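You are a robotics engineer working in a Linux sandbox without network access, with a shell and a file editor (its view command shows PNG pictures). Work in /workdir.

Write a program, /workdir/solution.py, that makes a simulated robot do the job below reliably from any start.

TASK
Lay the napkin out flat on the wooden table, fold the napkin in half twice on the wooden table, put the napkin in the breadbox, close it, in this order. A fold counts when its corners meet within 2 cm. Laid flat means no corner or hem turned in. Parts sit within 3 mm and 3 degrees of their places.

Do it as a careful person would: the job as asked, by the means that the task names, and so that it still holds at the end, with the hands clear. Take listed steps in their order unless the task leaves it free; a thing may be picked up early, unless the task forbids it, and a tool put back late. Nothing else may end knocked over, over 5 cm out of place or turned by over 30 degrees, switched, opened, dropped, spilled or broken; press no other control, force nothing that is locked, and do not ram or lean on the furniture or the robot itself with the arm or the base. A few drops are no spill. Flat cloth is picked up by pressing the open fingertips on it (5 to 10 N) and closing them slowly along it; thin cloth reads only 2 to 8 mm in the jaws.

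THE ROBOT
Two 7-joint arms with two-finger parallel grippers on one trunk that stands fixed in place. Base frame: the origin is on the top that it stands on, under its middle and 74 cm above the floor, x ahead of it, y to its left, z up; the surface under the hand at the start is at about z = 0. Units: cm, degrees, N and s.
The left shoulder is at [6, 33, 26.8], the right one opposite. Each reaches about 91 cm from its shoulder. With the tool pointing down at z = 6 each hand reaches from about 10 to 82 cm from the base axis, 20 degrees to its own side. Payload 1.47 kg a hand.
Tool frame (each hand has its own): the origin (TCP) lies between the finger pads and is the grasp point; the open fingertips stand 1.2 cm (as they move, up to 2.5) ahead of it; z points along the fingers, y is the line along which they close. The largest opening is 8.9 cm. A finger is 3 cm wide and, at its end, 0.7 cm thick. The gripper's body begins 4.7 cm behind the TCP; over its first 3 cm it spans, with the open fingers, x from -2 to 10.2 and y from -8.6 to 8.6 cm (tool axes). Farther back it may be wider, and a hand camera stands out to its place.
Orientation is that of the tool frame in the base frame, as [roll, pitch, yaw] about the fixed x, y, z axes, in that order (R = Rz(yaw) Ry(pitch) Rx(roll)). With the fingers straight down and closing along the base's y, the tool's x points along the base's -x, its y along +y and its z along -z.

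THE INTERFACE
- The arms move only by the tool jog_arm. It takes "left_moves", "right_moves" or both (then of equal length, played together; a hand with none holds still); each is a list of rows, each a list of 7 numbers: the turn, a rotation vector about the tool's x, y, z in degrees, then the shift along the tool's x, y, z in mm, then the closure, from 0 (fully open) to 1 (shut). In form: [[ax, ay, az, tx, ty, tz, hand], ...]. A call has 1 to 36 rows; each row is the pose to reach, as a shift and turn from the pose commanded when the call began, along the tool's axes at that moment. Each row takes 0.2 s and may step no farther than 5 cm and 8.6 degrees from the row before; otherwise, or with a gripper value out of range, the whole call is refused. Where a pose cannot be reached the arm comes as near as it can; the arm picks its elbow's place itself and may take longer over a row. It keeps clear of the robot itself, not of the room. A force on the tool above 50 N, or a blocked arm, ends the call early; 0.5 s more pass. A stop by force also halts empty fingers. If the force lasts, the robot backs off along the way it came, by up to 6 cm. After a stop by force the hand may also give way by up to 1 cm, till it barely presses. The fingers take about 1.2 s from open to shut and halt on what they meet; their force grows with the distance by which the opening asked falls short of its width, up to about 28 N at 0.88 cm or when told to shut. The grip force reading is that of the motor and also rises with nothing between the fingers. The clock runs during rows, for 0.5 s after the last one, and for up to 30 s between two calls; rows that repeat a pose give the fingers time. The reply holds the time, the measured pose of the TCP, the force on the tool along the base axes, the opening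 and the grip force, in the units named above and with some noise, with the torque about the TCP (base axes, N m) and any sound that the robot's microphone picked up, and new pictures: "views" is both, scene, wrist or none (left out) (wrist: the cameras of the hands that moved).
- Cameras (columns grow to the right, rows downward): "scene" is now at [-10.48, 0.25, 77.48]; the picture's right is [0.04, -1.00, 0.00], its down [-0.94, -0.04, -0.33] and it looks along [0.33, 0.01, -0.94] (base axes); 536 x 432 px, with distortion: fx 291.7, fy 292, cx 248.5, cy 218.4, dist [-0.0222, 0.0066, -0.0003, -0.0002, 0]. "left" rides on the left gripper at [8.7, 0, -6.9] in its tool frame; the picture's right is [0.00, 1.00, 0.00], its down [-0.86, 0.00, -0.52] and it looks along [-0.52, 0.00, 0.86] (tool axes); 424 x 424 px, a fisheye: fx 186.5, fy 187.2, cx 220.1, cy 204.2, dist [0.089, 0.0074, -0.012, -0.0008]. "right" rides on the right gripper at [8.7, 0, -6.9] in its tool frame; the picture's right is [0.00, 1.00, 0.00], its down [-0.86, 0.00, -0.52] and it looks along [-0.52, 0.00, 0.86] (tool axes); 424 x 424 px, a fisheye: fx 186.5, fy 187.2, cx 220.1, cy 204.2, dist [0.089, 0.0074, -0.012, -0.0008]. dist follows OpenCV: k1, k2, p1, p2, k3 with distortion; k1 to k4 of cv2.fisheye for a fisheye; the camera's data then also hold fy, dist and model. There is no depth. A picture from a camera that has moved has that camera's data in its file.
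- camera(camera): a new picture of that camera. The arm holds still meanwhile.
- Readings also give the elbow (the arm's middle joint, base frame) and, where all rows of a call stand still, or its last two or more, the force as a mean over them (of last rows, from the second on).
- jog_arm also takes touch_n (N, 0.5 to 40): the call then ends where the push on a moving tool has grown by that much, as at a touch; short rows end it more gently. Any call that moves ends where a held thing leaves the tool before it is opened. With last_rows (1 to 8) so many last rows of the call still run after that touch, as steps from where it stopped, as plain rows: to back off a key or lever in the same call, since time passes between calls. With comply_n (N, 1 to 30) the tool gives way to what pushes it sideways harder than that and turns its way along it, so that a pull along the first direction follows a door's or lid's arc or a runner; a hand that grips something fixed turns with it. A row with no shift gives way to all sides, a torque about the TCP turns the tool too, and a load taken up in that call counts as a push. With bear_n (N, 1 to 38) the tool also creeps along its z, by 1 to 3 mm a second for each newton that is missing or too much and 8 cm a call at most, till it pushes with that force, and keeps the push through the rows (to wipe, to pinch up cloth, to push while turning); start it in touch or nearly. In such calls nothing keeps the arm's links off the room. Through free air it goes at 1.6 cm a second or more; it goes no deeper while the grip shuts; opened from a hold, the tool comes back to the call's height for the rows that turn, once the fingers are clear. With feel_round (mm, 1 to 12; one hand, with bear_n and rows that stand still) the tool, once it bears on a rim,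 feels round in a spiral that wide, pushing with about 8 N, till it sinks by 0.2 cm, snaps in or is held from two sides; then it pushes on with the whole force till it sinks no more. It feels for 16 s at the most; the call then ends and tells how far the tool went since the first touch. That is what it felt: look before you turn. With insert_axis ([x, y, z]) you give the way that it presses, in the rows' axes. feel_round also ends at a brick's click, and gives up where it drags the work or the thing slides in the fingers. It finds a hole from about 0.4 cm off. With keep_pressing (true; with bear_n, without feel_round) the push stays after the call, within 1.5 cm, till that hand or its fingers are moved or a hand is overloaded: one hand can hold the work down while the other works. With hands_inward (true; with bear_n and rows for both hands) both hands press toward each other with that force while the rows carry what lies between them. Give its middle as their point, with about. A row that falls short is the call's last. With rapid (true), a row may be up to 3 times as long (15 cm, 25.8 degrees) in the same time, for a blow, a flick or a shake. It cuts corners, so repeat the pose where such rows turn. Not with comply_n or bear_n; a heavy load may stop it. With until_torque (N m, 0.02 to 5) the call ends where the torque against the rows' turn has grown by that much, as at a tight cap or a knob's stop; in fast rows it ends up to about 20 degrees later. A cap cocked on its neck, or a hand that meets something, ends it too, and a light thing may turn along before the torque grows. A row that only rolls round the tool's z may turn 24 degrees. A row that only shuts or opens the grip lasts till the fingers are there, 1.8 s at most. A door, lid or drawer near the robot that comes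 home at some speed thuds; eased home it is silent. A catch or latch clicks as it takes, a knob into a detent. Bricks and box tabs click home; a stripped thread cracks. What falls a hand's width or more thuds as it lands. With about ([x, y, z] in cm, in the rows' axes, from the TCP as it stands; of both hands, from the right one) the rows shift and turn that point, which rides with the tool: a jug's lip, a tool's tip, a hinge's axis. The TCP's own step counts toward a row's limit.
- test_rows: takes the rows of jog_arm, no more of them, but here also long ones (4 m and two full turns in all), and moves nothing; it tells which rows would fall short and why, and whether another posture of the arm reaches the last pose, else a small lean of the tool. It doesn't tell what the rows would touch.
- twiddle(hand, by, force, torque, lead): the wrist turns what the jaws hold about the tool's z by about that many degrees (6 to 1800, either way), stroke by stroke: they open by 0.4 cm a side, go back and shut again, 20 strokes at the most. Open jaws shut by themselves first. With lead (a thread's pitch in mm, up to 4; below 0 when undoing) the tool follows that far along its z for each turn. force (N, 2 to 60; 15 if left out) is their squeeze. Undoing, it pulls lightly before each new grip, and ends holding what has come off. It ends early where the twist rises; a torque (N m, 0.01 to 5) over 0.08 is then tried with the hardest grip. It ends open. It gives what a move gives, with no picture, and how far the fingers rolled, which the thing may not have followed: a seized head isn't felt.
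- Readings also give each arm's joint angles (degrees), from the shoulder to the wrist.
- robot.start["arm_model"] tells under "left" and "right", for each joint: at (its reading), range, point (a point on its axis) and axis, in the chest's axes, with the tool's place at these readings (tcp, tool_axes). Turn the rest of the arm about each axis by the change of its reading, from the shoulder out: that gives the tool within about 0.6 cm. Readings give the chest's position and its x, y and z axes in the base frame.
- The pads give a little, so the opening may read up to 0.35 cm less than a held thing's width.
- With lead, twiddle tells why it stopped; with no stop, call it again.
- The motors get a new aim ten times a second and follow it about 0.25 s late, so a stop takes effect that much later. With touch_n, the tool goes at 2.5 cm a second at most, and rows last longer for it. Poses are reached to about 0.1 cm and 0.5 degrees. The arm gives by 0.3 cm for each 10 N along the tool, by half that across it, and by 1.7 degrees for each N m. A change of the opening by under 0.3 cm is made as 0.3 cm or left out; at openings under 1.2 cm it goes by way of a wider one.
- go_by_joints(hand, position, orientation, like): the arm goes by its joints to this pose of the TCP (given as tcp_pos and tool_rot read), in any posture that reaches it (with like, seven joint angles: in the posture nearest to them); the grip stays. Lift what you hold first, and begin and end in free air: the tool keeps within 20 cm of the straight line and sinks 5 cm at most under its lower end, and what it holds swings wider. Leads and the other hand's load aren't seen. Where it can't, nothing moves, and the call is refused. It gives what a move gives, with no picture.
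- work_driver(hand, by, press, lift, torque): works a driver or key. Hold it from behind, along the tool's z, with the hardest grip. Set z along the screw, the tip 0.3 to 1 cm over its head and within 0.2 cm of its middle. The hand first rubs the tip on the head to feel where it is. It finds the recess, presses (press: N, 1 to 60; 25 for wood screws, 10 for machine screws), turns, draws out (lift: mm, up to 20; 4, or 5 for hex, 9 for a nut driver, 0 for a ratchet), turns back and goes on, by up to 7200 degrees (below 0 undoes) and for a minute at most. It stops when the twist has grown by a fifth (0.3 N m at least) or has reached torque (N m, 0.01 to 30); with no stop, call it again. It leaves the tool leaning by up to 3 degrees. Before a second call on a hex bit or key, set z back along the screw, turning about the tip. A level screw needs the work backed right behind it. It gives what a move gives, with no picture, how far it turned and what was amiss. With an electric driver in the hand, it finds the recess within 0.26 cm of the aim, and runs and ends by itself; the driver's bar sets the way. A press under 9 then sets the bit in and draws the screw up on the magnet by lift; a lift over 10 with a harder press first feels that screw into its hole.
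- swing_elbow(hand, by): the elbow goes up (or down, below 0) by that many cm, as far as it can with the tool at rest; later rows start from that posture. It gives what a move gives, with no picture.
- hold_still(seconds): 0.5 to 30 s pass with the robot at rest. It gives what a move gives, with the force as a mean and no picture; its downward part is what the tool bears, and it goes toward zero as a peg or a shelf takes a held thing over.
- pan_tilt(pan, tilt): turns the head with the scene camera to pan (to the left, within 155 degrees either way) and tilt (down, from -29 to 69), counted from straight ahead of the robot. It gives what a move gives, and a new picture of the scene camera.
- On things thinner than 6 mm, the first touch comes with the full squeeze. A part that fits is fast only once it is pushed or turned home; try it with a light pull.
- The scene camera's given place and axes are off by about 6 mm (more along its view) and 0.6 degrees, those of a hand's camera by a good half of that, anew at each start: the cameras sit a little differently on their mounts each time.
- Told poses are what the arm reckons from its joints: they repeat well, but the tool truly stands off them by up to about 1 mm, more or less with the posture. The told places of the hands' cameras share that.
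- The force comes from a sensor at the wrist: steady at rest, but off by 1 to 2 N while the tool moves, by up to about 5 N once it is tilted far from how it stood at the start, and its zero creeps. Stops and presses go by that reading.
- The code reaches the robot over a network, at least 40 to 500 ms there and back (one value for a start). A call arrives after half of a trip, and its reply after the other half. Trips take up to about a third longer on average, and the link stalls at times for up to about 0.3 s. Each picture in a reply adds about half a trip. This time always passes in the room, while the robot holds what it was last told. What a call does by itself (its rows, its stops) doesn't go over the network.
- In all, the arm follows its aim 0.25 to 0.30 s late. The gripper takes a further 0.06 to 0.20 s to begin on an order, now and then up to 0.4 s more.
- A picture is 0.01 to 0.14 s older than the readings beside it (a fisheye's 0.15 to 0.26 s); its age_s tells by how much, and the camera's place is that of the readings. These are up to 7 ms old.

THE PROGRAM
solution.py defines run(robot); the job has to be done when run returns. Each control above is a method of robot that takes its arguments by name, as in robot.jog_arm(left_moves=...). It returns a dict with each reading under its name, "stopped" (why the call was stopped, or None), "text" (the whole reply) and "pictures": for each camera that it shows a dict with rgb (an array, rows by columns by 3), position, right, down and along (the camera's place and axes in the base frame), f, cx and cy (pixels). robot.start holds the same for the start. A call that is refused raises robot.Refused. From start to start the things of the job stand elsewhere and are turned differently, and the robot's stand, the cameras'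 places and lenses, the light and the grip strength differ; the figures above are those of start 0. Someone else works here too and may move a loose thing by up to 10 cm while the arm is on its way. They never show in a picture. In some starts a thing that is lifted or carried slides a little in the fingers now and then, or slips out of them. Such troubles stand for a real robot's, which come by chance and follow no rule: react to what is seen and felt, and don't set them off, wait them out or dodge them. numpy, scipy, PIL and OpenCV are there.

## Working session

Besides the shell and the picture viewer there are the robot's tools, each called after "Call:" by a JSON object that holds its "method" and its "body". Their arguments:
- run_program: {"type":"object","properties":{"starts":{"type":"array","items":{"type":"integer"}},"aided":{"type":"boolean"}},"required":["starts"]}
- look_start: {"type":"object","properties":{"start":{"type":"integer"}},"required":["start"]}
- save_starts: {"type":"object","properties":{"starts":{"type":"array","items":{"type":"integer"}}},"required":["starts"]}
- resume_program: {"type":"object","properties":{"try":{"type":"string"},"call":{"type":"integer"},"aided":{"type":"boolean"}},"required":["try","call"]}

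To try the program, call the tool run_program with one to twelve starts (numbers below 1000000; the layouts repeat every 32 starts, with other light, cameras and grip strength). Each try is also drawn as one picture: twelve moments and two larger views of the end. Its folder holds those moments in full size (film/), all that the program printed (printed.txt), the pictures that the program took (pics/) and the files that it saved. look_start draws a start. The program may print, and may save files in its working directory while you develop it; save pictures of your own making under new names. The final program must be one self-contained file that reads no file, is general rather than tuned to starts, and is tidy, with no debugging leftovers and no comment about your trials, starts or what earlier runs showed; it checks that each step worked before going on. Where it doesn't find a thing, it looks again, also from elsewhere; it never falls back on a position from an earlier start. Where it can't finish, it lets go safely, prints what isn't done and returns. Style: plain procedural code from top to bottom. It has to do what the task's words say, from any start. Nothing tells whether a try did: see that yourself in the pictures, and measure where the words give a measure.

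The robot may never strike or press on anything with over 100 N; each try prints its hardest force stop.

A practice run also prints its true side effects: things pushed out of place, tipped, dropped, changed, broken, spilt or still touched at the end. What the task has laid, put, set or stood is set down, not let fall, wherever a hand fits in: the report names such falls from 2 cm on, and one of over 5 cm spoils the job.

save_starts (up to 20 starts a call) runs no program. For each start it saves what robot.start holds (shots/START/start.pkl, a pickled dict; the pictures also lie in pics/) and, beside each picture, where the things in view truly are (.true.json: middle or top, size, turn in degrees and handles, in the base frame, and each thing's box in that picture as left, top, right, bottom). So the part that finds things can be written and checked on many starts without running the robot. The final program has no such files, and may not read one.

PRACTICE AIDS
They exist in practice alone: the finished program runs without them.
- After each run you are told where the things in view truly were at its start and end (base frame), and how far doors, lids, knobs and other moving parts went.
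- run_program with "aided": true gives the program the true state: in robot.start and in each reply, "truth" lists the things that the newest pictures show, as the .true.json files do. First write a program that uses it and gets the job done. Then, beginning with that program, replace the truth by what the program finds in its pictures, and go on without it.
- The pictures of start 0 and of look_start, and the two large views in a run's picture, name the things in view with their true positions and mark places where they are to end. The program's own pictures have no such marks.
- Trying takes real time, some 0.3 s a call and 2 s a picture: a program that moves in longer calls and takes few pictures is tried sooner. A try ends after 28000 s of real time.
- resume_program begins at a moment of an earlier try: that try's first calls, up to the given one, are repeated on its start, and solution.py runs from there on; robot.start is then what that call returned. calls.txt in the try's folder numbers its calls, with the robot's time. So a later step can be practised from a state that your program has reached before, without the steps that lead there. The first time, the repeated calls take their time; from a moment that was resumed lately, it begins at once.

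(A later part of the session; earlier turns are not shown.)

```bash
cd /workdir/dev; cat main.py | head -520
```

```text
CLOTH, NEAR = 33.6, 23.0
TAIL, RIDGE, SKEW = 1.2, 3.7, 50
BITE = TAIL + RIDGE


SIDES = (("left", 1), ("right", -1))
CORNERS = (45, 135, -135, -45)


class Trouble(Exception):
    pass


def at(q, z):
    return np.r_[q[:2], z, q[3:]]


def off(q, xy, dz=0.0):
    return q + np.r_[xy, dz, 0, 0, 0]


def width(h):
    return S["last"][h + "_grip_width"]


def picture(h, tag):
    pic = corrected(note(S["robot"].camera(camera=h))["pictures"][h], S["mount"][h])
    keep(pic, tag)
    return pic


def go(h, pose, grip=None):
    """Through free air to the pose; by the joints if the elbow has wandered or the turn is long."""
    if h == "left" and pose[1] < S["right"][1] + 24 and S["right"][1] > -44:
        rise()
        go("right", P([29, -50], 22, -45), 0)
    joints = S["last"][h + "_joint angles"]
    if abs(joints[2]) > 40 or abs(joints[4]) > 50 or abs(twist(h, pose, pose[3]) - twist(h, S[h], S[h][3])) > 150:
        swing(h, pose)
    grips = None if grip is None else {h: grip}
    if move({h: [pose, pose]}, 4.5, 8.3, curved=True, grips=grips)["stopped"]:
        raise Trouble(f"the {h} hand was stopped on its way")
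    if np.linalg.norm(S[h][:3] - pose[:3]) > 1.5:
        swing(h, pose)
        if np.linalg.norm(S[h][:3] - pose[:3]) > 1.5:
            raise Trouble(f"the {h} hand can't get to {pose[:3].round()}")
        move({h: pose}, grips=grips)


def rise(z=14):
    """Lifts the low hands; the right one first comes out from under the left arm."""
    if S["right"][1] > 26:
        move({"right": at(off(S["right"], [3, 22 - S["right"][1]]), max(S["right"][2], 8))})
    low = {h: at(S[h], z) for h in HANDS if S[h][2] < z - 3}
    if low:
        move(low)


def park_right():
    if S["right"][1] > -44 and np.abs(S["right"] - P([32, -24], 20, -45)).max() > 1.5:
        go("right", P([32, -24], 20, -45), 0)


def zone():
    """The free stretch of table between the box and the lid."""
    half = lambda q: SIDE / 2 * np.abs(unit(q[2])).sum()
    return S["box"][1] + half(S["box"]), S["lid"][1] - half(S["lid"])


def update_things(view):
    for name, top in (("box", RIM), ("lid", PLATE)):
        if np.linalg.norm(view["eye"][:2] - S[name][:2]) < 48:
            score, place = find_square(view, top, S[name])
            if score > 0.27:
                if np.linalg.norm(place[:2] - S[name][:2]) > 2:
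                    log("   MOVED", name, S[name].round(1), place.round(1), round(score, 2))
                S[name] = place


def look(tag, xy=None, z=27, cam=0):
    rise()
    park_right()
    go("left", P([37, zone()[0] + 20] if xy is None else xy, z, cam), 0)
    view = top_view(picture("left", tag), 0.4)
    show(tag); nap()
    return view


def survey_table():
    S["mount"] = {}
    move({"left": shifted("left", dz=0.2), "right": P([36, -16], 28, 150)}, grips={"left": 0, "right": 0})
    swing("right", P([34, -26], 24, -20))
    swing("left", P([40, 2], 30, 0))
    for h in HANDS:
        pic = snap(h, "mount")
        error, quality = mount_error(pic)
        log("mount", h, error.round(2), round(quality, 2))
        S["mount"][h] = error if quality > 0.25 else np.zeros(3)
    for y in (2, 50, 25, 65, -15):
        go("left", P([40, y], 30, 0))
        view = top_view(picture("left", "zone"), 0)
        for near in ([40, y - 16], [40, y + 6]):
            place = find_square(view, 3, find_square(view, 3, near)[1])[1]
            name = "lid" if find_knob(view, place, 7)[0] > 0.3 else "box"
            score, place = find_square(view, PLATE if name == "lid" else RIM, place)
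            log("  square", name, round(score, 2), place.round(1))
            if score > 0.35 and name not in S:
                S[name] = place
        if "edge" not in S and "box" in S and far_edge(view, S["box"][1] + 17, S["box"][1] + 42):
            S["edge"] = far_edge(view, S["box"][1] + 17, S["box"][1] + 42) - 0.8
        if cloth_mask(view).any():
            S["seen"] = outline(cloth_mask(view)).mean(0)
        if all(k in S for k in ("box", "lid", "edge")):
            log("  table", S["box"], S["lid"], S["edge"]); lid_truth()
            return True
    return False


def over(xy):
    """Where the left hand best looks down on a place from."""
    out = np.asarray(xy) - BASE["left"]
    if xy[1] > 42 and xy[0] < 28:
        return BASE["left"] + unit(min(angle(out), 85) - 5) * max(31, np.linalg.norm(out)), 22, min(angle(out), 85) + 65
    return np.array([np.clip(xy[0], 36, 45), max(xy[1], -20)]), 27, 0


def find_napkin(tag):
    """The rim of the napkin, from a view that shows as much of it as can be had."""
    best = None
    for place in (S.pop("seen", None), None, np.array([12.0, 58.0]), np.array([34.0, -10.0]), np.array([40.0, 55.0])):
        for _ in range(2):
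            view = look(tag, *(() if place is None else over(place)))
            update_things(view)
            mask = cloth_mask(view)
            if mask.sum() * RES**2 < 25:
                break
            rim = survey(view, mask)
            if best is None or rim["seen"].mean() > best["seen"].mean():
                best = rim
            if rim["seen"].mean() > 0.93:
                return rim
            place = (rim["rim"].min(0) + rim["rim"].max(0)) / 2
        if best is not None:
            return best
    raise Trouble("the napkin is not in sight")


def surface(xy):
    """Height of what lies under a fingertip here, or None where a finger can't press."""
    for name, inner, top in (("box", SIDE / 2 - 3, 0.6), ("lid", SIDE / 2 + 1, PLATE)):
        d = np.abs(np.array([unit(S[name][2]), unit(S[name][2] + 90)]) @ (xy - S[name][:2])).max()
        if d < inner:
            return None if name == "lid" and d < 5 else top
        if name == "box" and d < SIDE / 2 + 2:
            return None
    return None if xy[0] > S["edge"] + 0.3 else 0.0


def can_pinch(h, tip, out):
    xy = tip - BITE * unit(out)
    heights = [surface(xy), surface(tip - unit(out) * TAIL)]
    clear = np.linalg.norm(xy) > 14 and (np.linalg.norm(xy - BASE["right"]) > 20 if h == "left" else xy[1] < 27)
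    return None not in heights and heights[0] == heights[1] and 19.5 < np.linalg.norm(xy - BASE[h]) < 73 and clear


def hold(h, xy, z, cam):
    """Like air, within the wrist's range; a hand leans away from its own base when close to it, the right one also from the left arm."""
    roll = twist(h, S[h], S[h][3]) + wrap(twist(h, xy, cam) - twist(h, S[h], S[h][3]))
    out = xy - BASE[h]
    pose = air(h, xy, z, angle(out) + np.clip(roll, -162, 162))
    pose[4:] += unit(angle(out)) * 2.4 * max(0, NEAR - np.hypot(np.linalg.norm(out), z - 3))
    if h == "right" and xy[0] < 36:
        pose[5] = min(pose[5], -np.clip(xy[1] - 26, 0, 10))
    return pose


def level(h, xy, cam):
    """The lean that a hand needs to get down here, laid along its camera's bearing so that both fingertips stay level."""
    out = xy - BASE[h]
    lean = air(h, xy, 3, cam)[4:] + unit(angle(out)) * 2.4 * max(0, NEAR - np.linalg.norm(out))
    share = lean @ unit(cam) / (np.linalg.norm(lean) + 1e-9)
    return unit(cam) * np.linalg.norm(lean) * share / max(share**2, 0.4)


def descend(poses):
    move({h: at(q, 7.5) for h, q in poses.items()})
    move(poses, 1.0, touch_n=10)
    if any(np.linalg.norm(S[h][:3] - q[:3]) > 1.2 for h, q in poses.items()):
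        show("short", *poses)
        raise Trouble("a hand could not get down to the napkin")


def reach_over(spots, opening, rolls=None):
    """Brings each hand over its spot, given with its camera's bearing, and gives the poses that are just above the cloth."""
    close = len(spots) == 2 and np.linalg.norm(spots["left"][0] - spots["right"][0]) < 16
    poses = {h: P(xy, (surface(xy) or 0) + 3.2, cam, level(h, xy, cam) + 8 * (close and h == "left") * unit(cam) + (rolls[h] if rolls else 0)) for h, (xy, cam) in spots.items()}
    rise(11)
    for h in HANDS:
        if h in poses:
            go(h, at(poses[h], 11), closure(opening))
    return poses


def press(hands, opening):
    """Presses the open fingertips down and rolls each hand until both of its fingers bear."""
    rest, half = S["last"], opening / 2 + 0.35
    roll, gain = dict.fromkeys(hands, 0.0), dict.fromkeys(hands, 2.8)
    for rows in (6, 3, 3, 3, 3):
        r = play({h: [S[h] + np.r_[0, 0, 0, 0, roll[h] * unit(S[h][3] + 90)]] * rows for h in hands}, bear_n=8)
        shares = {}
        for h in hands:
            f, m = (np.subtract(r[h + key], rest[h + key]) for key in ("_force", "_moment"))
            shares[h] = (100 * np.array([-m[1], m[0]]) - 2.3 * f[:2]) @ unit(S[h][3] + 90) / max(f[2], 3) / half
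            gain[h] /= 2 if shares[h] * roll[h] > 0.1 else 1
            roll[h] = -gain[h] / half * np.clip(shares[h], -1, 1)
        log("     press", *(f"{h} {shares[h]:.2f} z {S[h][2]:.2f}" for h in hands))
        if max(map(abs, shares.values())) < 0.45:
            break


def gather(drifts, start, end=0.0, force=8):
    """Closes the pressed fingers along the cloth, or opens them; each hand drifts so far for each cm that it closes."""
    for _ in range(3):
        widths = [*np.linspace(start, end, int(abs(start - end) / 0.5) + 2)[1:], end]
        paths = {h: [off(S[h], drift * (start - w)) for w in widths] for h, drift in drifts.items()}
        if not play(paths, {h: [closure(w) for w in widths] for h in drifts}, bear_n=force)["stopped"]:
            break
        start = min(map(width, drifts))
    show("gathered", *drifts)


def pinch(tips, ridge=RIDGE, tail=TAIL, lean=0.0):
    """tips: for each hand, a tip of the cloth, the bearing in which it points, and the bearing of the hand's camera. The outer finger presses on the tip and draws it to the inner one. A hand that comes up empty bites deeper."""
    outs = {h: unit(tips[h][1]) for h in tips}
    poses = reach_over({h: (xy - outs[h] * (tail + ridge / 2), cam) for h, (xy, _, cam) in tips.items()}, ridge, {h: lean * outs[h] for h in tips})
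    descend(poses)
    empty = list(tips)
    for tries in range(3):
        opening = ridge + 0.9 * tries
        if tries:
            move({h: [shifted(h, dz=1.5)] for h in empty})
            let_go(empty, opening)
            move({h: off(poses[h], -outs[h] * tries * (1.3 if tail > 0 else 0.45), 0.4) for h in empty}, 1.0)
        press(empty, opening)
        gather({h: -0.45 * outs[h] for h in empty}, opening)
        S["out"].update({h: tips[h][1] - S[h][3] for h in empty})
        empty = [h for h in tips if width(h) < 0.05]
        if not empty:
            return
        log("   EMPTY", empty)
    nap()
    raise Trouble("a pinch came up empty")


def outward(h):
    """The bearing of the tip that this hand holds."""
    return S[h][3] + S["out"][h]


def carry(goals, step=4.0, **kw):
    r = move(goals, step, **kw)
    if (r["stopped"] and "touch_n" not in kw) or any(width(h) < 0.05 for h in goals):
        show("lost", *goals)
        raise Trouble("the napkin was lost or a hand was stopped")


def let_go(hands, opening=3.0):
    play({h: [S[h]] for h in hands}, grips={h: closure(opening) for h in hands})


def unpinch(hands, opening=RIDGE + 1.2):
    """The pinch in reverse: presses the fingertips down, the outer one the harder, and draws the ridge flat."""
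    move({h: np.r_[S[h][:4], level(h, S[h][:2], S[h][3]) + 1.2 * unit(outward(h))] for h in hands})
    play({h: [S[h]] * 5 for h in hands}, bear_n=4)
    widths = [0, *np.linspace(0, opening, 9)[1:], opening]
    play({h: [off(S[h], unit(outward(h)) * w * 0.47) for w in widths] for h in hands}, {h: [closure(w) for w in widths] for h in hands}, bear_n=4)
    show("unpinched", *hands)
    move({h: shifted(h, dz=9) for h in hands}, step=2.5)


def recover():
    """Sets down whatever is still held and opens the hands."""
    try:
        set_down()
    except Trouble:
        pass
    let_go(HANDS)


def set_down():
    held = [h for h in HANDS if S["grip"][h] > 0.97 and width(h) > 0.1]
    if any(S[h][2] > 7 for h in held):
        h = held[0]
        let_go([other for other in HANDS if other != h])
        if h == "left":
            move({"right": shifted("right", dy=-8, dz=max(0, 14 - S["right"][2]))})
            park_right()
            draw_in()
        else:
            move({"left": shifted("left", dy=8, dz=max(0, 14 - S["left"][2]))})
            go("left", P([42, zone()[0] + 52], 24, 0))
            y, cam = zone()[0] + 14, S[h][3]
            move({h: [air(h, [S["edge"] + dx, y], z, cam) for dx, z in ((-14, 42), (3, 38), (3, 26), (-8, 15), (-36, 4.5))]})
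    elif held and max(S[h][2] for h in held) < 3.6:
        unpinch(held)


def cam_for(h, tip, out):
    """The camera's bearing for a pinch: the one that keeps it ahead of the hands in the carry, if the wrist allows."""
    cam = out - 90 * dict(SIDES)[h]
    return cam if abs(twist(h, tip, cam)) < 150 else cam + 180


def lift(z):
    """The left hand's way up with what it holds, clear of its own shoulder."""
    q = S["left"]
    out = q[:2] - BASE["left"]
    return [at(q, min(q[2] + 10, z)), air("left", BASE["left"] + unit(angle(out)) * np.clip(np.linalg.norm(out), 34, 45), z, q[3])]


def draw_in():
    """Hangs what the left hand holds over the table's far edge and draws it in, so that its lowest corner comes to lie free."""
    h, y0 = "left", zone()[0]
    start, end = np.array([S["edge"] + 4, y0 + 36]), np.array([S["edge"] - 37, y0 + 5.5])
    carry({h: lift(47) + [air(h, start, 45, 10)]}, 4.5, curved=True)
    carry({h: [air(h, start + (end - start) * t, z, 10 - 50 * t) for t, z in ((0, 28), (0.25, 17), (0.6, 9), (1, 4.5))]}, 4)
    S["used"] = S["used"][:1] + [end]


def drape(tip, out):
    pinch({"left": (tip, out, cam_for("left", tip, out))}, 4.6)
    S["used"] = [tip]
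    draw_in()
    let_go(["left"])


def abreast(mid, z, line, gap, cams):
    """Both hands on a line of this bearing from the right one to the left one."""
    return {h: hold(h, mid + side * unit(line) * gap / 2, z, cams[h]) + np.r_[0, 0, 0, 0, unit(cams[h]) * 9 * (gap < 16 and h == "left")] for h, side in (("left", 1), ("right", -1))}


def together(*stages):
    return {h: [s[h] for s in stages] for h in HANDS}


def line_of(right, left):
    return 90 + wrap(angle(left[:2] - right[:2]) - 90)


def span():
    """The middle between the hands, the bearing from the right one to the left one, and their distance."""
    return (S["left"][:2] + S["right"][:2]) / 2, line_of(S["right"], S["left"]), np.linalg.norm(S["left"][:2] - S["right"][:2])


def middle():
    """Where the napkin is laid out: along the far edge, with all its corners in reach."""
    return np.array([S["edge"] - 17.8, max(zone()[0] + 20, min(33, 33 - 1.6 * (S["edge"] - 54.3)))])


def spread(side, skew, widest=0.0):
    """Hangs the napkin between the hands, draws it taut up to the widest gap, and lays it out: toward the far edge (side 1) or from over it (side -1). skew: the bearing of the held tips from the held edge's outer side."""
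    mid, line, gap = span()
    turns = {h: wrap(90 - 90 * side + side * s * skew - outward(h)) for h, s in SIDES}
    cams = {h: S[h][3] for h in HANDS}
    stage = lambda xy, z, t, slack=0.4: abreast(np.array(xy), z, line + (90 - line) * t, gap - slack, {h: cams[h] + turns[h] * t for h in HANDS})
    centre = middle()
    centre[1] = max(centre[1], zone()[0] + 5 + max(gap, widest) / 2)
    first = mid + 10 * side * unit(line + 90)
    first[0] = np.clip(first[0], 28, 46)
    high = np.array([S["edge"] - (24 if side > 0 else 12), centre[1]])
    carry(together(stage(mid, 7, 0), stage(first, 23, 0.5), stage(high, 35, 1)), 3)
    if widest > gap + 1:
        r = move(stage(high, 35, 1, gap - widest), 0.25, touch_n=2.5)
        log("   stretch", round(gap, 1), "to", round(span()[2], 1), "of", round(widest, 1), bool(r["stopped"])); show("taut", *HANDS)
        gap = span()[2] - 0.6 * bool(r["stopped"])
    end = centre + [side * (CLOTH / 2 - BITE * unit(skew)[0]), max(0, 13 - gap / 2)]
    end[0] = max(end[0], 22)
    hang = np.array([max(21.5, end[0] - 32) if side > 0 else S["edge"] + 3, end[1]])
    carry(together(stage(hang, 36, 1), stage(hang, 36, 1)), 3)
    path = ((0, 34.5), (0.08, 32.5), (0.22, 29.5), (0.53, 20), (0.84, 9)) if side > 0 else ((0, 25), (0.22, 17), (0.7, 8))
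    carry(together(*[stage(hang + (end - hang) * t, z, 1) for t, z in path], stage(end - [1.3 * side, 0], 5, 1, 0.2), stage(end, 3.4, 1, 0)), 3)
    show("down", *HANDS)
    unpinch(HANDS)


def corner_near(rim, guess, out, span=7.0):
    """Where the two edges that leave a corner meet, or None if they aren't seen."""
    normals, levels = [], []
    for side in (1, -1):
        t, n = unit(out + 180 + 45 * side), unit(out - 45 * side)
        s, d = (rim - guess) @ t, (rim - guess) @ n
        near = (s > 2.5) & (s < span) & (np.abs(d) < np.minimum(s - 0.5, 3.5))
        if near.sum() < 10:
            return None
        normals.append(n)
        levels.append(guess @ n + np.median(d[near]))
    return np.linalg.solve(normals, levels)


def sides_of(corners):
    c = np.array([corners[out] for out in CORNERS])
    return np.linalg.norm(c - np.roll(c, -1, 0), axis=1)


def rectangle(rim):
    """The corners of a roughly oblong rim by their bearings, its yaw, its four sides, and how far each corner's tip falls short."""
    if len(rim) < 100:
        raise Trouble("the napkin is not in sight")
    box = cv2.boxPoints(cv2.minAreaRect(rim.astype(np.float32))).astype(float)
    yaw = wrap(angle(box[1] - box[0]), 90)
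    corners, short = {}, {}
    for out in CORNERS:
        c = box[np.argmax(box @ unit(out + yaw))]
        for _ in range(2):
            better = corner_near(rim, c, out + yaw, 9)
            c = c if better is None else better
        corners[out], short[out] = c, c @ unit(out + yaw) - (rim @ unit(out + yaw)).max()
    c, sides = np.array(list(corners.values())), sides_of(corners)
    area = cv2.contourArea(rim.astype(np.float32))
    dent = max(cv2.pointPolygonTest(c.astype(np.float32), tuple(map(float, p)), True) for p in rim[::3])
    log("   rect", {k: v.round(1).tolist() for k, v in corners.items()}, "yaw", round(yaw), "sides", sides.round(1), "short", np.round(list(short.values()), 1), "area", round(area), "dent", round(dent, 1))
    return {"corners": corners, "yaw": yaw, "sides": sides, "short": short, "area": area, "dent": dent}


def nearly_open(r):
    return 29 < r["sides"].min() and r["sides"].max() < 38 and r["area"] > 1020


def lies_open(r):
    return r["sides"].min() > 32.2 and r["area"] > 1090 and r["dent"] < 1.6 and max(r["short"].values()) < 1.7


def lies_well(r):
    """Whether the hands can get at it for the first fold."""
    c = r["corners"]
    return abs(r["yaw"]) < 15 and all(can_pinch(h, c[out * s], out * s + r["yaw"]) for h, s in SIDES for out in (45, 135))


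def corner_close(corner, out):
    """A corner as seen from straight above and near, how far its tip falls short of it, and how short or blunt the tip is."""
    go("left", P(corner - 8 * unit(out), 12, out), 0)
    rim = outline(cloth_mask(top_view(picture("left", f"c{out:.0f}"), 0.1)))
    for _ in range(2):
        better = corner_near(rim, corner, out, 8)
        if better is None or np.linalg.norm(rim - better, axis=1).min() > 6:
            return corner, 3.0, 3.0
        corner = better
    near = rim[np.linalg.norm(rim - corner, axis=1) < 7]
    short = (corner - near) @ unit(out)
    blunt = np.ptp(near[short < short.min() + 0.4] @ unit(out + 90))
    log("     corner", round(out), "short %.2f blunt %.2f" % (short.min(), blunt))
    return corner, short.min(), max(short.min(), blunt - 1.05)


def stroke(corner, out):
    """Pins a corner with one finger and strokes its curled tip flat with the other."""
    h, spot = "left", corner - 4.2 * unit(out)
    descend(reach_over({h: (spot, cam_for(h, spot, out))}, 1.2, {h: -1.5 * unit(out)}))
    widths = [1.2] * 5 + [2, 3, 4, 5, 6, 6]
    play({h: [off(S[h], unit(out) * (w - 1.2) / 2) for w in widths]}, grips={h: [closure(w) for w in widths]}, bear_n=3)
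    show("stroked", h)
    move({h: shifted(h, dz=7)}, 3.5)


def inspect(r):
    """The rectangle again, with each corner looked at closely and stroked if it is curled, and the flaw that is left at each."""
    corners, short, flaws = {}, {}, {}
    for c in (135, 45, -45, -135):
        corners[c], short[c], flaws[c] = corner_close(r["corners"][c], c + r["yaw"])
        if 0.8 < flaws[c] < 2.0:
            log("   curled", c, round(flaws[c], 2)); nap()
            stroke(corners[c], c + r["yaw"])
            corners[c], short[c], flaws[c] = corner_close(corners[c], c + r["yaw"])
    log("   close", {k: v.round(1).tolist() for k, v in corners.items()}, "flaws", np.round(list(flaws.values()), 2), "sides", sides_of(corners).round(1), "diag", np.round([np.linalg.norm(corners[c] - corners[c - 180]) - short[c] - short[c - 180] for c in (45, 135)], 2)); nap()
    return {**r, "corners": corners, "short": short, "sides": sides_of(corners)}, flaws


def square_up(r):
    """Pulls the shorter diagonal till both are alike, or the folds' corners would pass each other by; tells whether it had to."""
    c = {out: xy - r["short"][out] * unit(out + r["yaw"]) for out, xy in r["corners"].items()}
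    (least, a), (most, _) = sorted((np.linalg.norm(c[a] - c[a - 180]), a) for a in (45, 135))
    if most - least < 0.8:
        return False
    outs = {"left": angle(c[a] - c[a - 180]), "right": angle(c[a - 180] - c[a])}
    spots = {h: c[end] - 4.0 * unit(outs[h]) for h, end in (("left", a), ("right", a - 180))}
    descend(reach_over({h: (spots[h], cam_for(h, spots[h], outs[h])) for h in HANDS}, 0.4))
    play({h: [S[h]] * 5 for h in HANDS}, bear_n=4)
    pull = np.linspace(0, (most - least) / 4 + 0.25, 7)[[1, 2, 3, 4, 5, 6, 6, 6]]
    play({h: [off(S[h], unit(outs[h]) * t) for t in pull] for h in HANDS}, bear_n=4)
    show("pulled", *HANDS)
    move({h: shifted(h, dz=6) for h in HANDS}, 2.5)
    return True


def open_hem(r, turned):
    """The hem by which to draw an open napkin in. The table's edge combs the two trailing corners out; taking the right hem brings each corner round to them in turn."""
    doubtful = turned + [c for i, c in enumerate(CORNERS) if r["sides"][[i - 1, i]].max() < CLOTH - 0.5]
    for face in (180, -90) if -45 in doubtful and -135 not in doubtful else (-90, 180):
        pair = {}
        for h, s in SIDES:
            c = wrap(face - 45 * s)
            pair[h] = (r["corners"][c] - unit(c + r["yaw"]) * np.clip(r["short"][c] - 0.6, 0, 6), face + r["yaw"] - s * SKEW)
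        if all(can_pinch(h, *pair[h]) for h in HANDS) and line_of(pair["right"][0], pair["left"][0]) < 197:
            return pair


def assign(a, b):
    """The ways in which the two hands can take these two tips, each with the side to which the edge from a to b then faces."""
    for (right, left), side in (((a, b), 1), ((b, a), -1)):
        line = line_of(right[0], left[0])
        if -20 < line < 197 and can_pinch("right", *right) and can_pinch("left", *left):
            yield {"right": right, "left": left}, side, abs(line - 90)


def best_hem(sv):
    """The best hem on the rim that the two hands can take: its score, their tips with the bearings for the pinches, the side to which it faces, and its length."""
    o, n = sv["rim"], len(sv["rim"])
    ends = tips(sv, 35)
```

```bash
cd /workdir/dev; sed -n 520,969p main.py; cat r16.py
```

```text
    ends = tips(sv, 35)
    best = (0, None, 0, 0)
    for a in ends:
        for b in ends:
            i, j = a["i"], b["i"]
            run = np.arange(i, i + (j - i) % n) % n
            length, chord = 0.2 * len(run), np.linalg.norm(o[j] - o[i])
            if not 23 < chord < 35.5 or length > min(chord / 0.86, 38):
                continue
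            share = sv["hem"][run[10:-10]].mean()
            score, grips = share - 0.04 * abs(chord - 33), []
            for t, way in ((a, 1), (b, -1)):
                along = angle(o[(t["i"] + 40 * way) % n] - o[(t["i"] + 8 * way) % n])
                diagonal = along + 180 + way * 45
                tip = corner_near(o, t["at"] + 0.5 * unit(diagonal), diagonal)
                short = 2.0 if tip is None else (tip - t["at"]) @ unit(diagonal)
                square = abs(short - 0.5) < 0.6 and t["bend"] < 105
                score += min(t["runs"][way > 0], 8) / 60 - 0.1 * np.clip(short - 0.8, 0, 1.5)
                grips.append((tip, along + 180 + way * (90 - SKEW)) if square else (t["at"] - 0.3 * unit(t["out"]), t["out"]))
            log("   hem?", o[i].round(1), o[j].round(1), round(chord, 1), round(share, 2), round(score, 2))
            for pair, side, turn in assign(*grips):
                merit = score - 0.0007 * turn - 0.06 * side - 0.08 * (side == S.get("side"))
                if share > 0.6 and merit > best[0]:
                    best = (merit, pair, side, chord)
    return best


def long_way(sv):
    """The two ends of a napkin that lies drawn out along its diagonal, one of them a little way along a hem, so that the two flaps between them are unlike."""
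    o, n = sv["rim"], len(sv["rim"])
    far = np.linalg.norm(o[::3, None] - o[::3], axis=2)
    if far.max() < 36:
        return None
    ends = [3 * i for i in np.unravel_index(far.argmax(), far.shape)]
    options = []
    for i, j in (ends, ends[::-1]):
        for way in (1, -1):
            run = min((hem_from(sv, j, way) - j) * way % n, 45)
            k = (j + way * run) % n
            axis = angle(o[k] - o[i])
            out = axis if run < 25 else axis + wrap(sv["heading"][(k - 8 * way) % n] - 90 - axis) * 0.7
            for pair, _, _ in assign((o[i] + 0.3 * unit(axis), axis + 180), (o[k] - 0.3 * unit(out), out)):
                options.append((run + 15 * (np.linalg.norm(o[j] - S["used"][-1]) > 15), pair))
    return max(options, key=lambda t: t[0])[1] if options else None


def best_tip(sv):
    """The place to hang the napkin from, a free corner if there is one, and its bearing."""
    o = sv["rim"]
    centre = o.mean(0)
    options = [(t["at"], t["out"], min(t["bend"], 90) / 10 + np.minimum(t["runs"], 7).sum()) for t in tips(sv, 40)]
    options += [(o[i], sv["heading"][i] - 90, -10) for i in range(0, len(o), 10)]
    options += [(p + unit(out) * BITE, out, -30) for p in (centre + o[::20]) / 2 for out in (0, 90)]
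    merit = lambda t: t[2] + 0.5 * np.linalg.norm(t[0] - centre) + (1.5 if centre[0] < 24 else 0) * (t[0][0] - centre[0]) - 2 * max(0, 22 - np.linalg.norm(t[0] - BITE * unit(t[1]) - BASE["left"])) - 12 * sum(np.linalg.norm(t[0] - q) < 8 for q in S["used"])
    options = [t for t in options if can_pinch("left", t[0], t[1])]
    if not options:
        raise Trouble("no part of the napkin can be reached")
    return max(options, key=merit)[:2]


def take(pair):
    pinch({h: (*grip, cam_for(h, *grip)) for h, grip in pair.items()})


def lay_flat(last=None):
    """Works the napkin open until it lies flat and square, and gives its rectangle."""
    before = pulls = ease = 0
    while S["rounds"] > 0 and time.time() - S["t0"] < S["real"]:
        S["rounds"] -= 1
        try:
            if zone()[1] < middle()[1] + 20 and (last or zone()[1] - zone()[0] < 46):
                push_lid_aside()
            sv = find_napkin("u%02d" % (ROUNDS - S["rounds"]))
            r = rectangle(sv["rim"])
            turned = [c for c, short in r["short"].items() if short > 1.6]
            if lies_open(r) and lies_well(r):
                r, flaws = inspect(r)
                turned = [c for c in CORNERS if flaws[c] > 0.97 + ease / 3]
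                if not turned and pulls < 2 and square_up(r):
                    log("-> square")
                    pulls += 1
                    continue
                if not turned and min(r["sides"].min() + 0.25, (r["sides"][:2] + r["sides"][2:]).min() / 2) > 33.25 - ease:
                    return r
                ease = min(ease + 0.12, 0.6)
            merit, hem, side, chord = best_hem(sv)
            ends = long_way(sv) if last == "drape" else None
            pair = open_hem(r, turned) if nearly_open(r) else None
            if pair:
                log("-> open", turned, pair)
                last, before, pulls, S["side"] = "spread", 0, 0, -1
                take(pair)
                spread(-1, SKEW, (np.linalg.norm(pair["left"][0] - pair["right"][0]) < 31.5) * (CLOTH - 2 * BITE * unit(SKEW)[1]))
            elif hem and r["area"] > 340 and (last or r["area"] > 450) and merit > (0.58 if ends else 0.45) and (last != "spread" or r["area"] > min(before + 40, 950)):
                log("-> spread", round(merit, 2), side, hem)
                last, before, S["side"] = "spread", r["area"], side
                take(hem)
                spread(side, SKEW, (chord < 32) * (CLOTH - 2 * BITE * unit(SKEW)[1]))
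            elif ends:
                log("-> long way", ends)
                last, S["side"] = "long", 0
                take(ends)
                spread(-1, 90, min(span()[2] + 5, 38))
            else:
                tip, out = best_tip(sv)
                log("-> drape", tip.round(1), round(out))
                last = "drape"
                drape(tip, out)
        except Trouble as e:
            log("   TROUBLE:", e)
            before = 0
            recover()
    raise Trouble("the napkin would not lie flat")


def overview(tag, xy, z):
    view = look(tag, xy, z)
    update_things(view)
    return {**rectangle(outline(cloth_mask(view))), "view": view}


def waves(view, spot, across):
    """The check pattern on each side of a spot as a complex number, its phase counted from the spot along this bearing."""
    u, v = np.meshgrid(3.4 + np.arange(40) * CHECK / 20, np.arange(-1.1, 1.2, 0.2))
    found = []
    for s in (u, -u):
        pts = spot + s[..., None] * unit(across) + v[..., None] * unit(across + 90)
        red, seen = np.minimum(sample(view["red"], pts), 0.7), sample(view["ok"], pts) > 0.9
        red = (red - (red * seen).sum() / (seen.sum() + 1)) * seen
        found.append((red * np.exp(-2j * np.pi * s / CHECK)).mean())
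    return np.array(found)


def waves_under(h, spot, across):
    return waves(top_view(picture(h, "ridge"), 0.3), spot, across)


def drift(before, now, gathered):
    """How far the line between the two sides has gone to the left, when each should have come in by half of what was gathered."""
    moved = wrap(np.angle(before / (now + 1e-9)) * CHECK / (2 * np.pi) + [gathered / 2, -gathered / 2], CHECK)
    log("   servo moved", (moved - [gathered / 2, -gathered / 2]).round(2), "amp", abs(before).round(2), abs(now).round(2))
    return moved.mean() * (abs(now).min() > 0.02)


def in_place(hands):
    return dict.fromkeys(hands, np.zeros(2))


def lengths(tag):
    if "truth" in S:
        k = np.array(S["truth"]["napkin"]["own_corners"])[:, :2] - S["right"][:2]
        _, line, gap = span()
        a, b = k @ unit(line), k @ unit(line + 90)
        if gap > 20:
            log("  == true", tag, *(f"{h} w {width(h)} off {(b[m].max() + b[m].min()) / 2:+.2f} long {np.ptp(b[m]):.1f} k {a[m][b[m].argmin()] - a[m][b[m].argmax()]:+.1f} |" for h, m in (("left", a > 15), ("right", a < 15))))
        else:
            log("  == true", tag, "w", width("left"), width("right"), "off", np.round([(b[i] + b[j]) / 2 for i, j in ((0, 1), (2, 3), (0, 3), (1, 2)) if abs(b[i] - b[j]) > 10], 2), "along", a.round(1), "across", b.round(1))


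def take_middle(r):
    """Pinches the napkin up along its middle line, which runs between two rows of checks; the checks also show whether both sides came in alike."""
    ends = {h: (r["corners"][45 * s] + r["corners"][135 * s]) / 2 for h, s in SIDES}
    line = angle(ends["left"] - ends["right"])
    poses, before = reach_over({h: (ends[h] - 1.7 * s * unit(line), line) for h, s in SIDES}, 5.2), {}
    for h in HANDS:
        before[h] = waves_under(h, poses[h][:2], line + 90)
        mid = -np.angle(-before[h].prod()) * CHECK / (4 * np.pi)
        before[h] = before[h] * np.exp(2j * np.pi * mid / CHECK)
        poses[h] = off(poses[h], mid * unit(line + 90))
        log("   aim", h, round(mid, 2), poses[h][:2].round(2))
    lengths("hover")
    descend(poses)
    press(HANDS, 5.2)
    gather(in_place(HANDS), 5.2)
    misses = [drift(before[h], waves_under(h, S[h][:2], line + 90), 4.7 - width(h)) for h in HANDS]
    log("  == misses", np.round(misses, 2)); lengths("pinched")
    if min(map(width, HANDS)) < 0.05 or max(map(abs, misses)) > 0.8:
        let_go(HANDS)
        raise Trouble("the napkin was not caught by its middle")


def take_strip(r):
    """Gathers the strip into a ridge midway between its open corners. A low ridge comes first, so that the layers bend together; the checks then show where the line has gone, and the hands gather the rest from there."""
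    c = r["corners"]
    line = angle(0.7 * (c[45] - c[-45]) + 0.3 * (c[135] - c[-135])) - 90
    far = (c[45] + c[-45]) / 2
    spots = {"left": far - 1.7 * unit(line), "right": far + (((c[135] + c[-135]) / 2 - far) @ unit(line) + 1.7) * unit(line)}
    log("   spots", spots, round(line, 1))
    poses = reach_over({h: (spots[h], line + 90 - 90 * s) for h, s in SIDES}, 5.6)
    descend(poses)
    press(HANDS, 5.6)
    gather(in_place(HANDS), 5.6, 3.0)
    play({h: [shifted(h, dz=0.3), shifted(h, dz=0.9), shifted(h, dz=2.5)] for h in HANDS}, dict.fromkeys(HANDS, closure(3.4)))
    move({h: [at(poses[h], 9)] * 2 for h in HANDS}, grips=dict.fromkeys(HANDS, closure(8.6)))
    for h in HANDS:
        poses[h] = off(poses[h], unit(line + 90) * (0.2 + drift(waves(r["view"], spots[h], line + 90), waves_under(h, spots[h], line + 90), 2.2)))
    lengths("hover")
    descend(poses)
    press(HANDS, 8.6)
    gather(in_place(HANDS), 8.6)
    if S.get("peek"):
        log("  == misses", {h: round(drift(waves(r["view"], spots[h], line + 90), waves_under(h, S[h][:2], line + 90), 10.2 - width(h)), 2) for h in HANDS}); lengths("pinched")
    if min(map(width, HANDS)) < 0.05:
        raise Trouble("a pinch came up empty")


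def held_line(pull=0.3):
    """Gives a function for the two hands' poses as they carry a line between them: its middle, height and bearing, and the hands' lean."""
    (_, line, gap), cams = span(), {h: S[h][3] for h in HANDS}
    return lambda xy, z, to, lean=(0, 0), pull=pull: {h: q + np.r_[0, 0, 0, 0, lean] for h, q in abreast(np.asarray(xy, float), z, to, gap + pull, {h: cams[h] + to - line for h in HANDS}).items()}


def leave(way, tall):
    """Lets go of a ridge and lays it over this way with the back finger, like a flap."""
    let_go(HANDS, 3.6)
    arc = [(0, 2.35 + tall)] + [(1.7 + tall * c, 2.35 + tall * s) for c, s in map(unit, (80, 55, 35, 18))]
    move({h: [at(off(S[h], along * unit(way)), z) for along, z in arc + [(arc[-1][0], 10)]] for h in HANDS}, 1.5)


def state(tag, new=True):
    if S.get("peek"):
        if new:
            picture("left", tag)
        if "truth" in S:
            k = np.array(S["truth"]["napkin"]["own_corners"])
            log("  ==", tag, "call", S["n"], "w", width("left"), width("right"), "k0", k[0], "rel0", (k[1:] - k[0]).round(1).tolist(), "top", S["truth"]["napkin"]["top_z"], "max", pairs()[5].round(1))


def fold_once(r):
    """Lifts the napkin by its middle line and draws it in over the table's far edge, which combs the halves together."""
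    take_middle(r)
    (mid, line, _), stage = span(), held_line()
    x, y = S["edge"], zone()[0] + 19.5
    carry(together(stage(mid, 19, line), stage([x + 3, y], 20, 90), stage([x + 3, y], 20, 90)), 2.5); state("Ah")
    carry(together(*[stage([x + s, y], z, 90) for s, z in ((3, 9), (-1, 6.5), (-8, 4.4), (-16.5, 3.4))]), 2); state("Ad")
    leave(180, 1.5)
    r = overview("Aend", [x - 14, y], 24); state("Ae", False)
    return r


def fold_again(r):
    """Lifts the strip by its middle and trails it down toward the box."""
    take_strip(r); state("Bp", False)
    (mid, line, _), stage = span(), held_line()
    y = zone()[0] + 10.5
    run = np.clip(27 - y, 15, 19)
    x = max(S["box"][0], min(42, 38 + 2 * (y + run - 26)))
    carry(together(stage(mid, 18.5, line), stage([x, y + run], 18.5, 0), stage([x, y + run], 18.5, 0)), 2.5); state("Bh")
    carry(together(*[stage([x, y + run * t], z, 0) for t, z in ((1, 16.2), (0.62, 14.2), (0.36, 10.3), (0.13, 5.6), (0, 3.3))]), 2); state("Bd")
    leave(-90, 3.4)
    r = overview("Bend", [x - 4, y + 2], 18); state("Be", False)
    return r


def take_fold(r):
    """Takes the folded napkin by the very edge of its last fold, so that its layers stay as they lie, and lifts that edge; bites deeper if it comes out."""
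    for bite in (1.0, 1.3, 1.7, 1.3):
        ends = {"left": r["corners"][-45], "right": r["corners"][-135]}
        line, opening = angle(ends["left"] - ends["right"]), 1.4 + bite
        inward = unit(line + 90)
        descend(reach_over({h: (ends[h] - 1.7 * s * unit(line) + (bite - opening / 2) * inward, line + 90 - 90 * s) for h, s in SIDES}, opening, dict.fromkeys(HANDS, -7 * inward)))
        play({h: [S[h]] * 6 for h in HANDS}, bear_n=6)
        gather(dict.fromkeys(HANDS, 0.45 * inward), opening, force=6); state("Cp")
        low = {h: at(S[h], 3.0) for h in HANDS}
        if min(map(width, HANDS)) > 0.05:
            mid, line, _ = span()
            move(held_line(0.2)(mid - 0.6 * inward, 6, line), 1.0); state("Cl")
            if min(map(width, HANDS)) > 0.05:
                return
            move(low, 1.0)
        log("   MISSED the fold", bite)
        let_go(HANDS, opening)
        r = overview("Cagain", (ends["left"] + ends["right"]) / 2 + [-4, 10], 18)
    raise Trouble("the folded napkin could not be picked up")


def stow(r):
    """Draws the folded napkin into the box over the left rim."""
    take_fold(r)
    box, yaw, stage = S["box"][:2], S["box"][2], held_line(0)
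    left = unit(yaw + 90)
    carry(together(stage(box + 14.5 * left, 8.5, yaw), stage(box + 10 * left, 8.7, yaw)), 2); state("Cr")
    carry(together(*[stage(box + s * left, z, yaw, lean * left) for s, z, lean in ((4, 7, 4), (-3, 4.6, 10), (-8, 3.5, 12), (-8, 3.5, 12))]), 2); state("Cd")
    let_go(HANDS, 1.8)
    move({h: shifted(h, dy=1.5, dz=12) for h in HANDS}, 2.5)
    go("left", P(box - [4, 0], 19, 0), 0)
    pic = picture("left", "Cend"); state("Ce", False); lid_truth()
    return rectangle(outline(cloth_mask(top_view(pic, 1.0))))


def in_box_axes(xy):
    """How far from the box's middle, by the larger of the two ways along its walls."""
    return np.abs((xy - S["box"][:2]) @ unit(S["box"][2] + np.array([0, 90]))).max(-1)


def measure(name):
    """The top of the box or lid as fit_square gives it, seen from straight above."""
    for tries in range(5):
        z = RIM if name == "box" else np.interp(in_box_axes(S["lid"][:2]), [0.5, 1, 11, 13, 23, 24], PLATE + np.array([RIM - 0.6, RIM, RIM, 3, 2.5, 0]))
        spot, high = S[name][:2] - [4, 0], 10 * (tries == 2)
        go("left", P(spot, z + 14 + high, 0), 0)
        pic = picture("left", name)
        seen, knob = find_knob(top_view(pic, z + KNOB), S["lid"], 16 + high) if name == "lid" else (0, None)
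        score, place = find_square(top_view(pic, 0), z, *((knob, 3) if seen > 0.3 else (S[name], 12 + high)))
        fit = fit_square(pic, place[:2], place[2], z) if score > 0.25 else None
        log("   measure", name, round(seen, 2), round(score, 2), place.round(1), None if fit is None else fit.round(2)); lid_truth()
        if score > 0.25:
            S[name] = place if fit is None else fit[:3]
        if fit is not None and not high and np.linalg.norm(fit[:2] - [4, 0] - spot) < 2.5:
            return fit
    raise Trouble(f"the {name} can't be made out")


def take_lid():
    """Grips the lid's knob, and gives the height of the hand at which the lid would stand on the table."""
    for _ in range(4):
        fit = measure("lid")
        pose = P(fit[:2] - KNOB * np.radians(fit[4:]) / 2, fit[3] + KNOB - 0.2, fit[2])
        move({"left": at(pose, pose[2] + 4.5)}, grips={"left": closure(6.5)})
        if not move({"left": pose}, 1.0, touch_n=5)["stopped"]:
            play({"left": [S["left"]] * 2}, grips={"left": 1})
            show("knob", "left")
            if 2.6 < width("left") < 3.7:
                return S["left"][2] - (fit[3] - PLATE) * (fit[3] > PLATE + 0.6)
        leave_lid()
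    raise Trouble("the lid's knob was missed")


def leave_lid():
    S["lid"][:2] = S["left"][:2]
    let_go(["left"], 6.5)
    move({"left": shifted("left", dz=6)})


def push_lid_aside():
    """Slides the lid to the left, to make room for the napkin."""
    rise()
    park_right()
    take_lid()
    move({"left": shifted("left", dy=middle()[1] + 22 - zone()[1])}, 2.5)
    leave_lid()


def beside_box(z):
    return P(S["box"][:2] + (SIDE + 2.5) * unit(S["box"][2] + 90), z, S["box"][2])


def set_lid_beside(low):
    """Takes the held lid off the box and stands it on the table next to it."""
    carry({"left": [at(S["left"], low + RIM + 0.8), beside_box(low + RIM + 0.8), beside_box(low + 1.5)]}, 3)
    move({"left": beside_box(low - 0.5)}, 0.4, touch_n=3)


def seat_lid(low):
    """Carries the held lid over the box, lines it up by sight, and works it down into the rim; tells whether it sank in."""
    h, box = "left", S["box"]
    above = P(box[:2], low + RIM + 0.8, box[2])
    carry({h: [at(S[h], low + 0.8), beside_box(low + 0.8), beside_box(above[2]), above, above]}, 3)
    for _ in range(4):
        fit = fit_square(picture(h, "held"), S[h][:2], S[h][3], S[h][2] - low + PLATE)
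        log("   held", None if fit is None else fit.round(2), S[h].round(2)); lid_truth()
        if fit is None:
            break
        miss = box - fit[:3]
        if np.linalg.norm(miss[:2]) < 0.06 and abs(miss[2]) < 0.4:
            break
        goal = S[h] + [miss[0], miss[1], 0, miss[2], 0, 0]
        carry({h: [goal, goal]})
    carry({h: at(S[h], low + RIM - 1.2)}, 0.3, touch_n=3)
    show("touch", h)
    play({h: [S[h] + [*0.2 * unit(a), 0, 0.6 * unit(2 * a)[1], 0, 0] for a in range(0, 720, 45)] + [S[h]]}, bear_n=4)
    show("wiggled", h); log("   sunk", round(S[h][2] - low - RIM, 2))
    return S[h][2] < low + RIM - 0.3


def close_box(tries=7):
    """Puts the lid on the box; tells whether it is seen to sit in place."""
    for _ in range(tries):
        try:
            if in_box_axes(S["lid"][:2]) < SIDE:
                set_lid_beside(take_lid())
                leave_lid()
            box = measure("box")
            low = take_lid()
            sunk = seat_lid(low)
            if not sunk:
                set_lid_beside(low)
            leave_lid()
            if sunk:
                miss = measure("lid") - box
                log("   seat", miss.round(2))
                if np.linalg.norm(miss[:2]) < 0.3 and abs(miss[2]) < 2.5 and miss[3] < 0.92 and np.linalg.norm(miss[4:]) < 1.3:
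                    return True
        except Trouble as e:
            log("   TROUBLE:", e)
            if S["grip"]["left"] > 0.97:
                if width("left") > 2:
                    move({"left": at(S["left"], 3.5)}, 0.5, touch_n=3)
                leave_lid()
    return False


ROUNDS = 16


def pairs():
    k = np.array(S["truth"]["napkin"]["own_corners"])
    return np.sort(np.linalg.norm(k[:, None] - k, axis=2)[np.triu_indices(4, 1)])


def run(robot):
    begin(robot)
    S.update(rounds=ROUNDS, real=1700, t0=time.time(), used=[], peek=True, out={})
    if not survey_table():
        print("not found")
        return
    job()


def is_strip(r):
    s = r["sides"]
    return abs(r["yaw"]) < 15 and all(16 < s[i] < 18.3 and 32.5 < s[i + 1] < 35.6 for i in (0, 2)) and r["dent"] < 1.6


def is_packet(r):
    return abs(r["yaw"]) < 25 and 15.5 < r["sides"].min() and r["sides"].max() < 20 and r["dent"] < 2.2


def is_stowed(r):
    return 15 < r["sides"].min() and r["sides"].max() < 21 and in_box_axes(np.array(list(r["corners"].values()))).max() < SIDE / 2 - 0.2


def job():
    steps = ((lambda r: lay_flat(), lambda r: True), (fold_once, is_strip), (fold_again, is_packet), (stow, is_stowed))
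    done, r = 0, None
    while done < len(steps) and (done or S["rounds"] > 0 and time.time() - S["t0"] < S["real"]):
        step, check = steps[done]
        try:
            r = step(r)
            done = done + 1 if check(r) else 0
        except Trouble as e:
            log("   TROUBLE:", e)
            recover()
            r = rectangle(find_napkin("again")["rim"])
            S["rounds"] -= 1
            done = 3 if done == 3 and S["rounds"] > -3 and is_packet(r) and in_box_axes(r["corners"][-45]) > SIDE / 2 + 1.5 else 0
        log("DONE", done)
    if done == len(steps):
        log("CLOSED", close_box())
    rise(18)


def run(robot):
    begin(robot)
    S.update(rounds=20, real=2000, t0=time.time(), used=[], peek=True, out={})
    if not survey_table():
        print("not found")
        return
    try:
        while True:
            r = lay_flat()
            log("FLAT"); nap()
            try:
                r = fold_once(r); log("STRIP", is_strip(r))
                break
            except Trouble as e:
                log("   TROUBLE:", e)
                recover()
        r = fold_again(r); log("PACKET", is_packet(r))
        r = stow(r); log("STOWED", is_stowed(r))
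    except Exception as e:
        import traceback
        log("   GAVE UP:", e, traceback.format_exc() if not isinstance(e, Trouble) else "")
        recover()
    rise()
    park_right()
    if time.time() - S["t0"] < 3000:
        log("CLOSED", close_box(2))
    rise(18); show("end")
```

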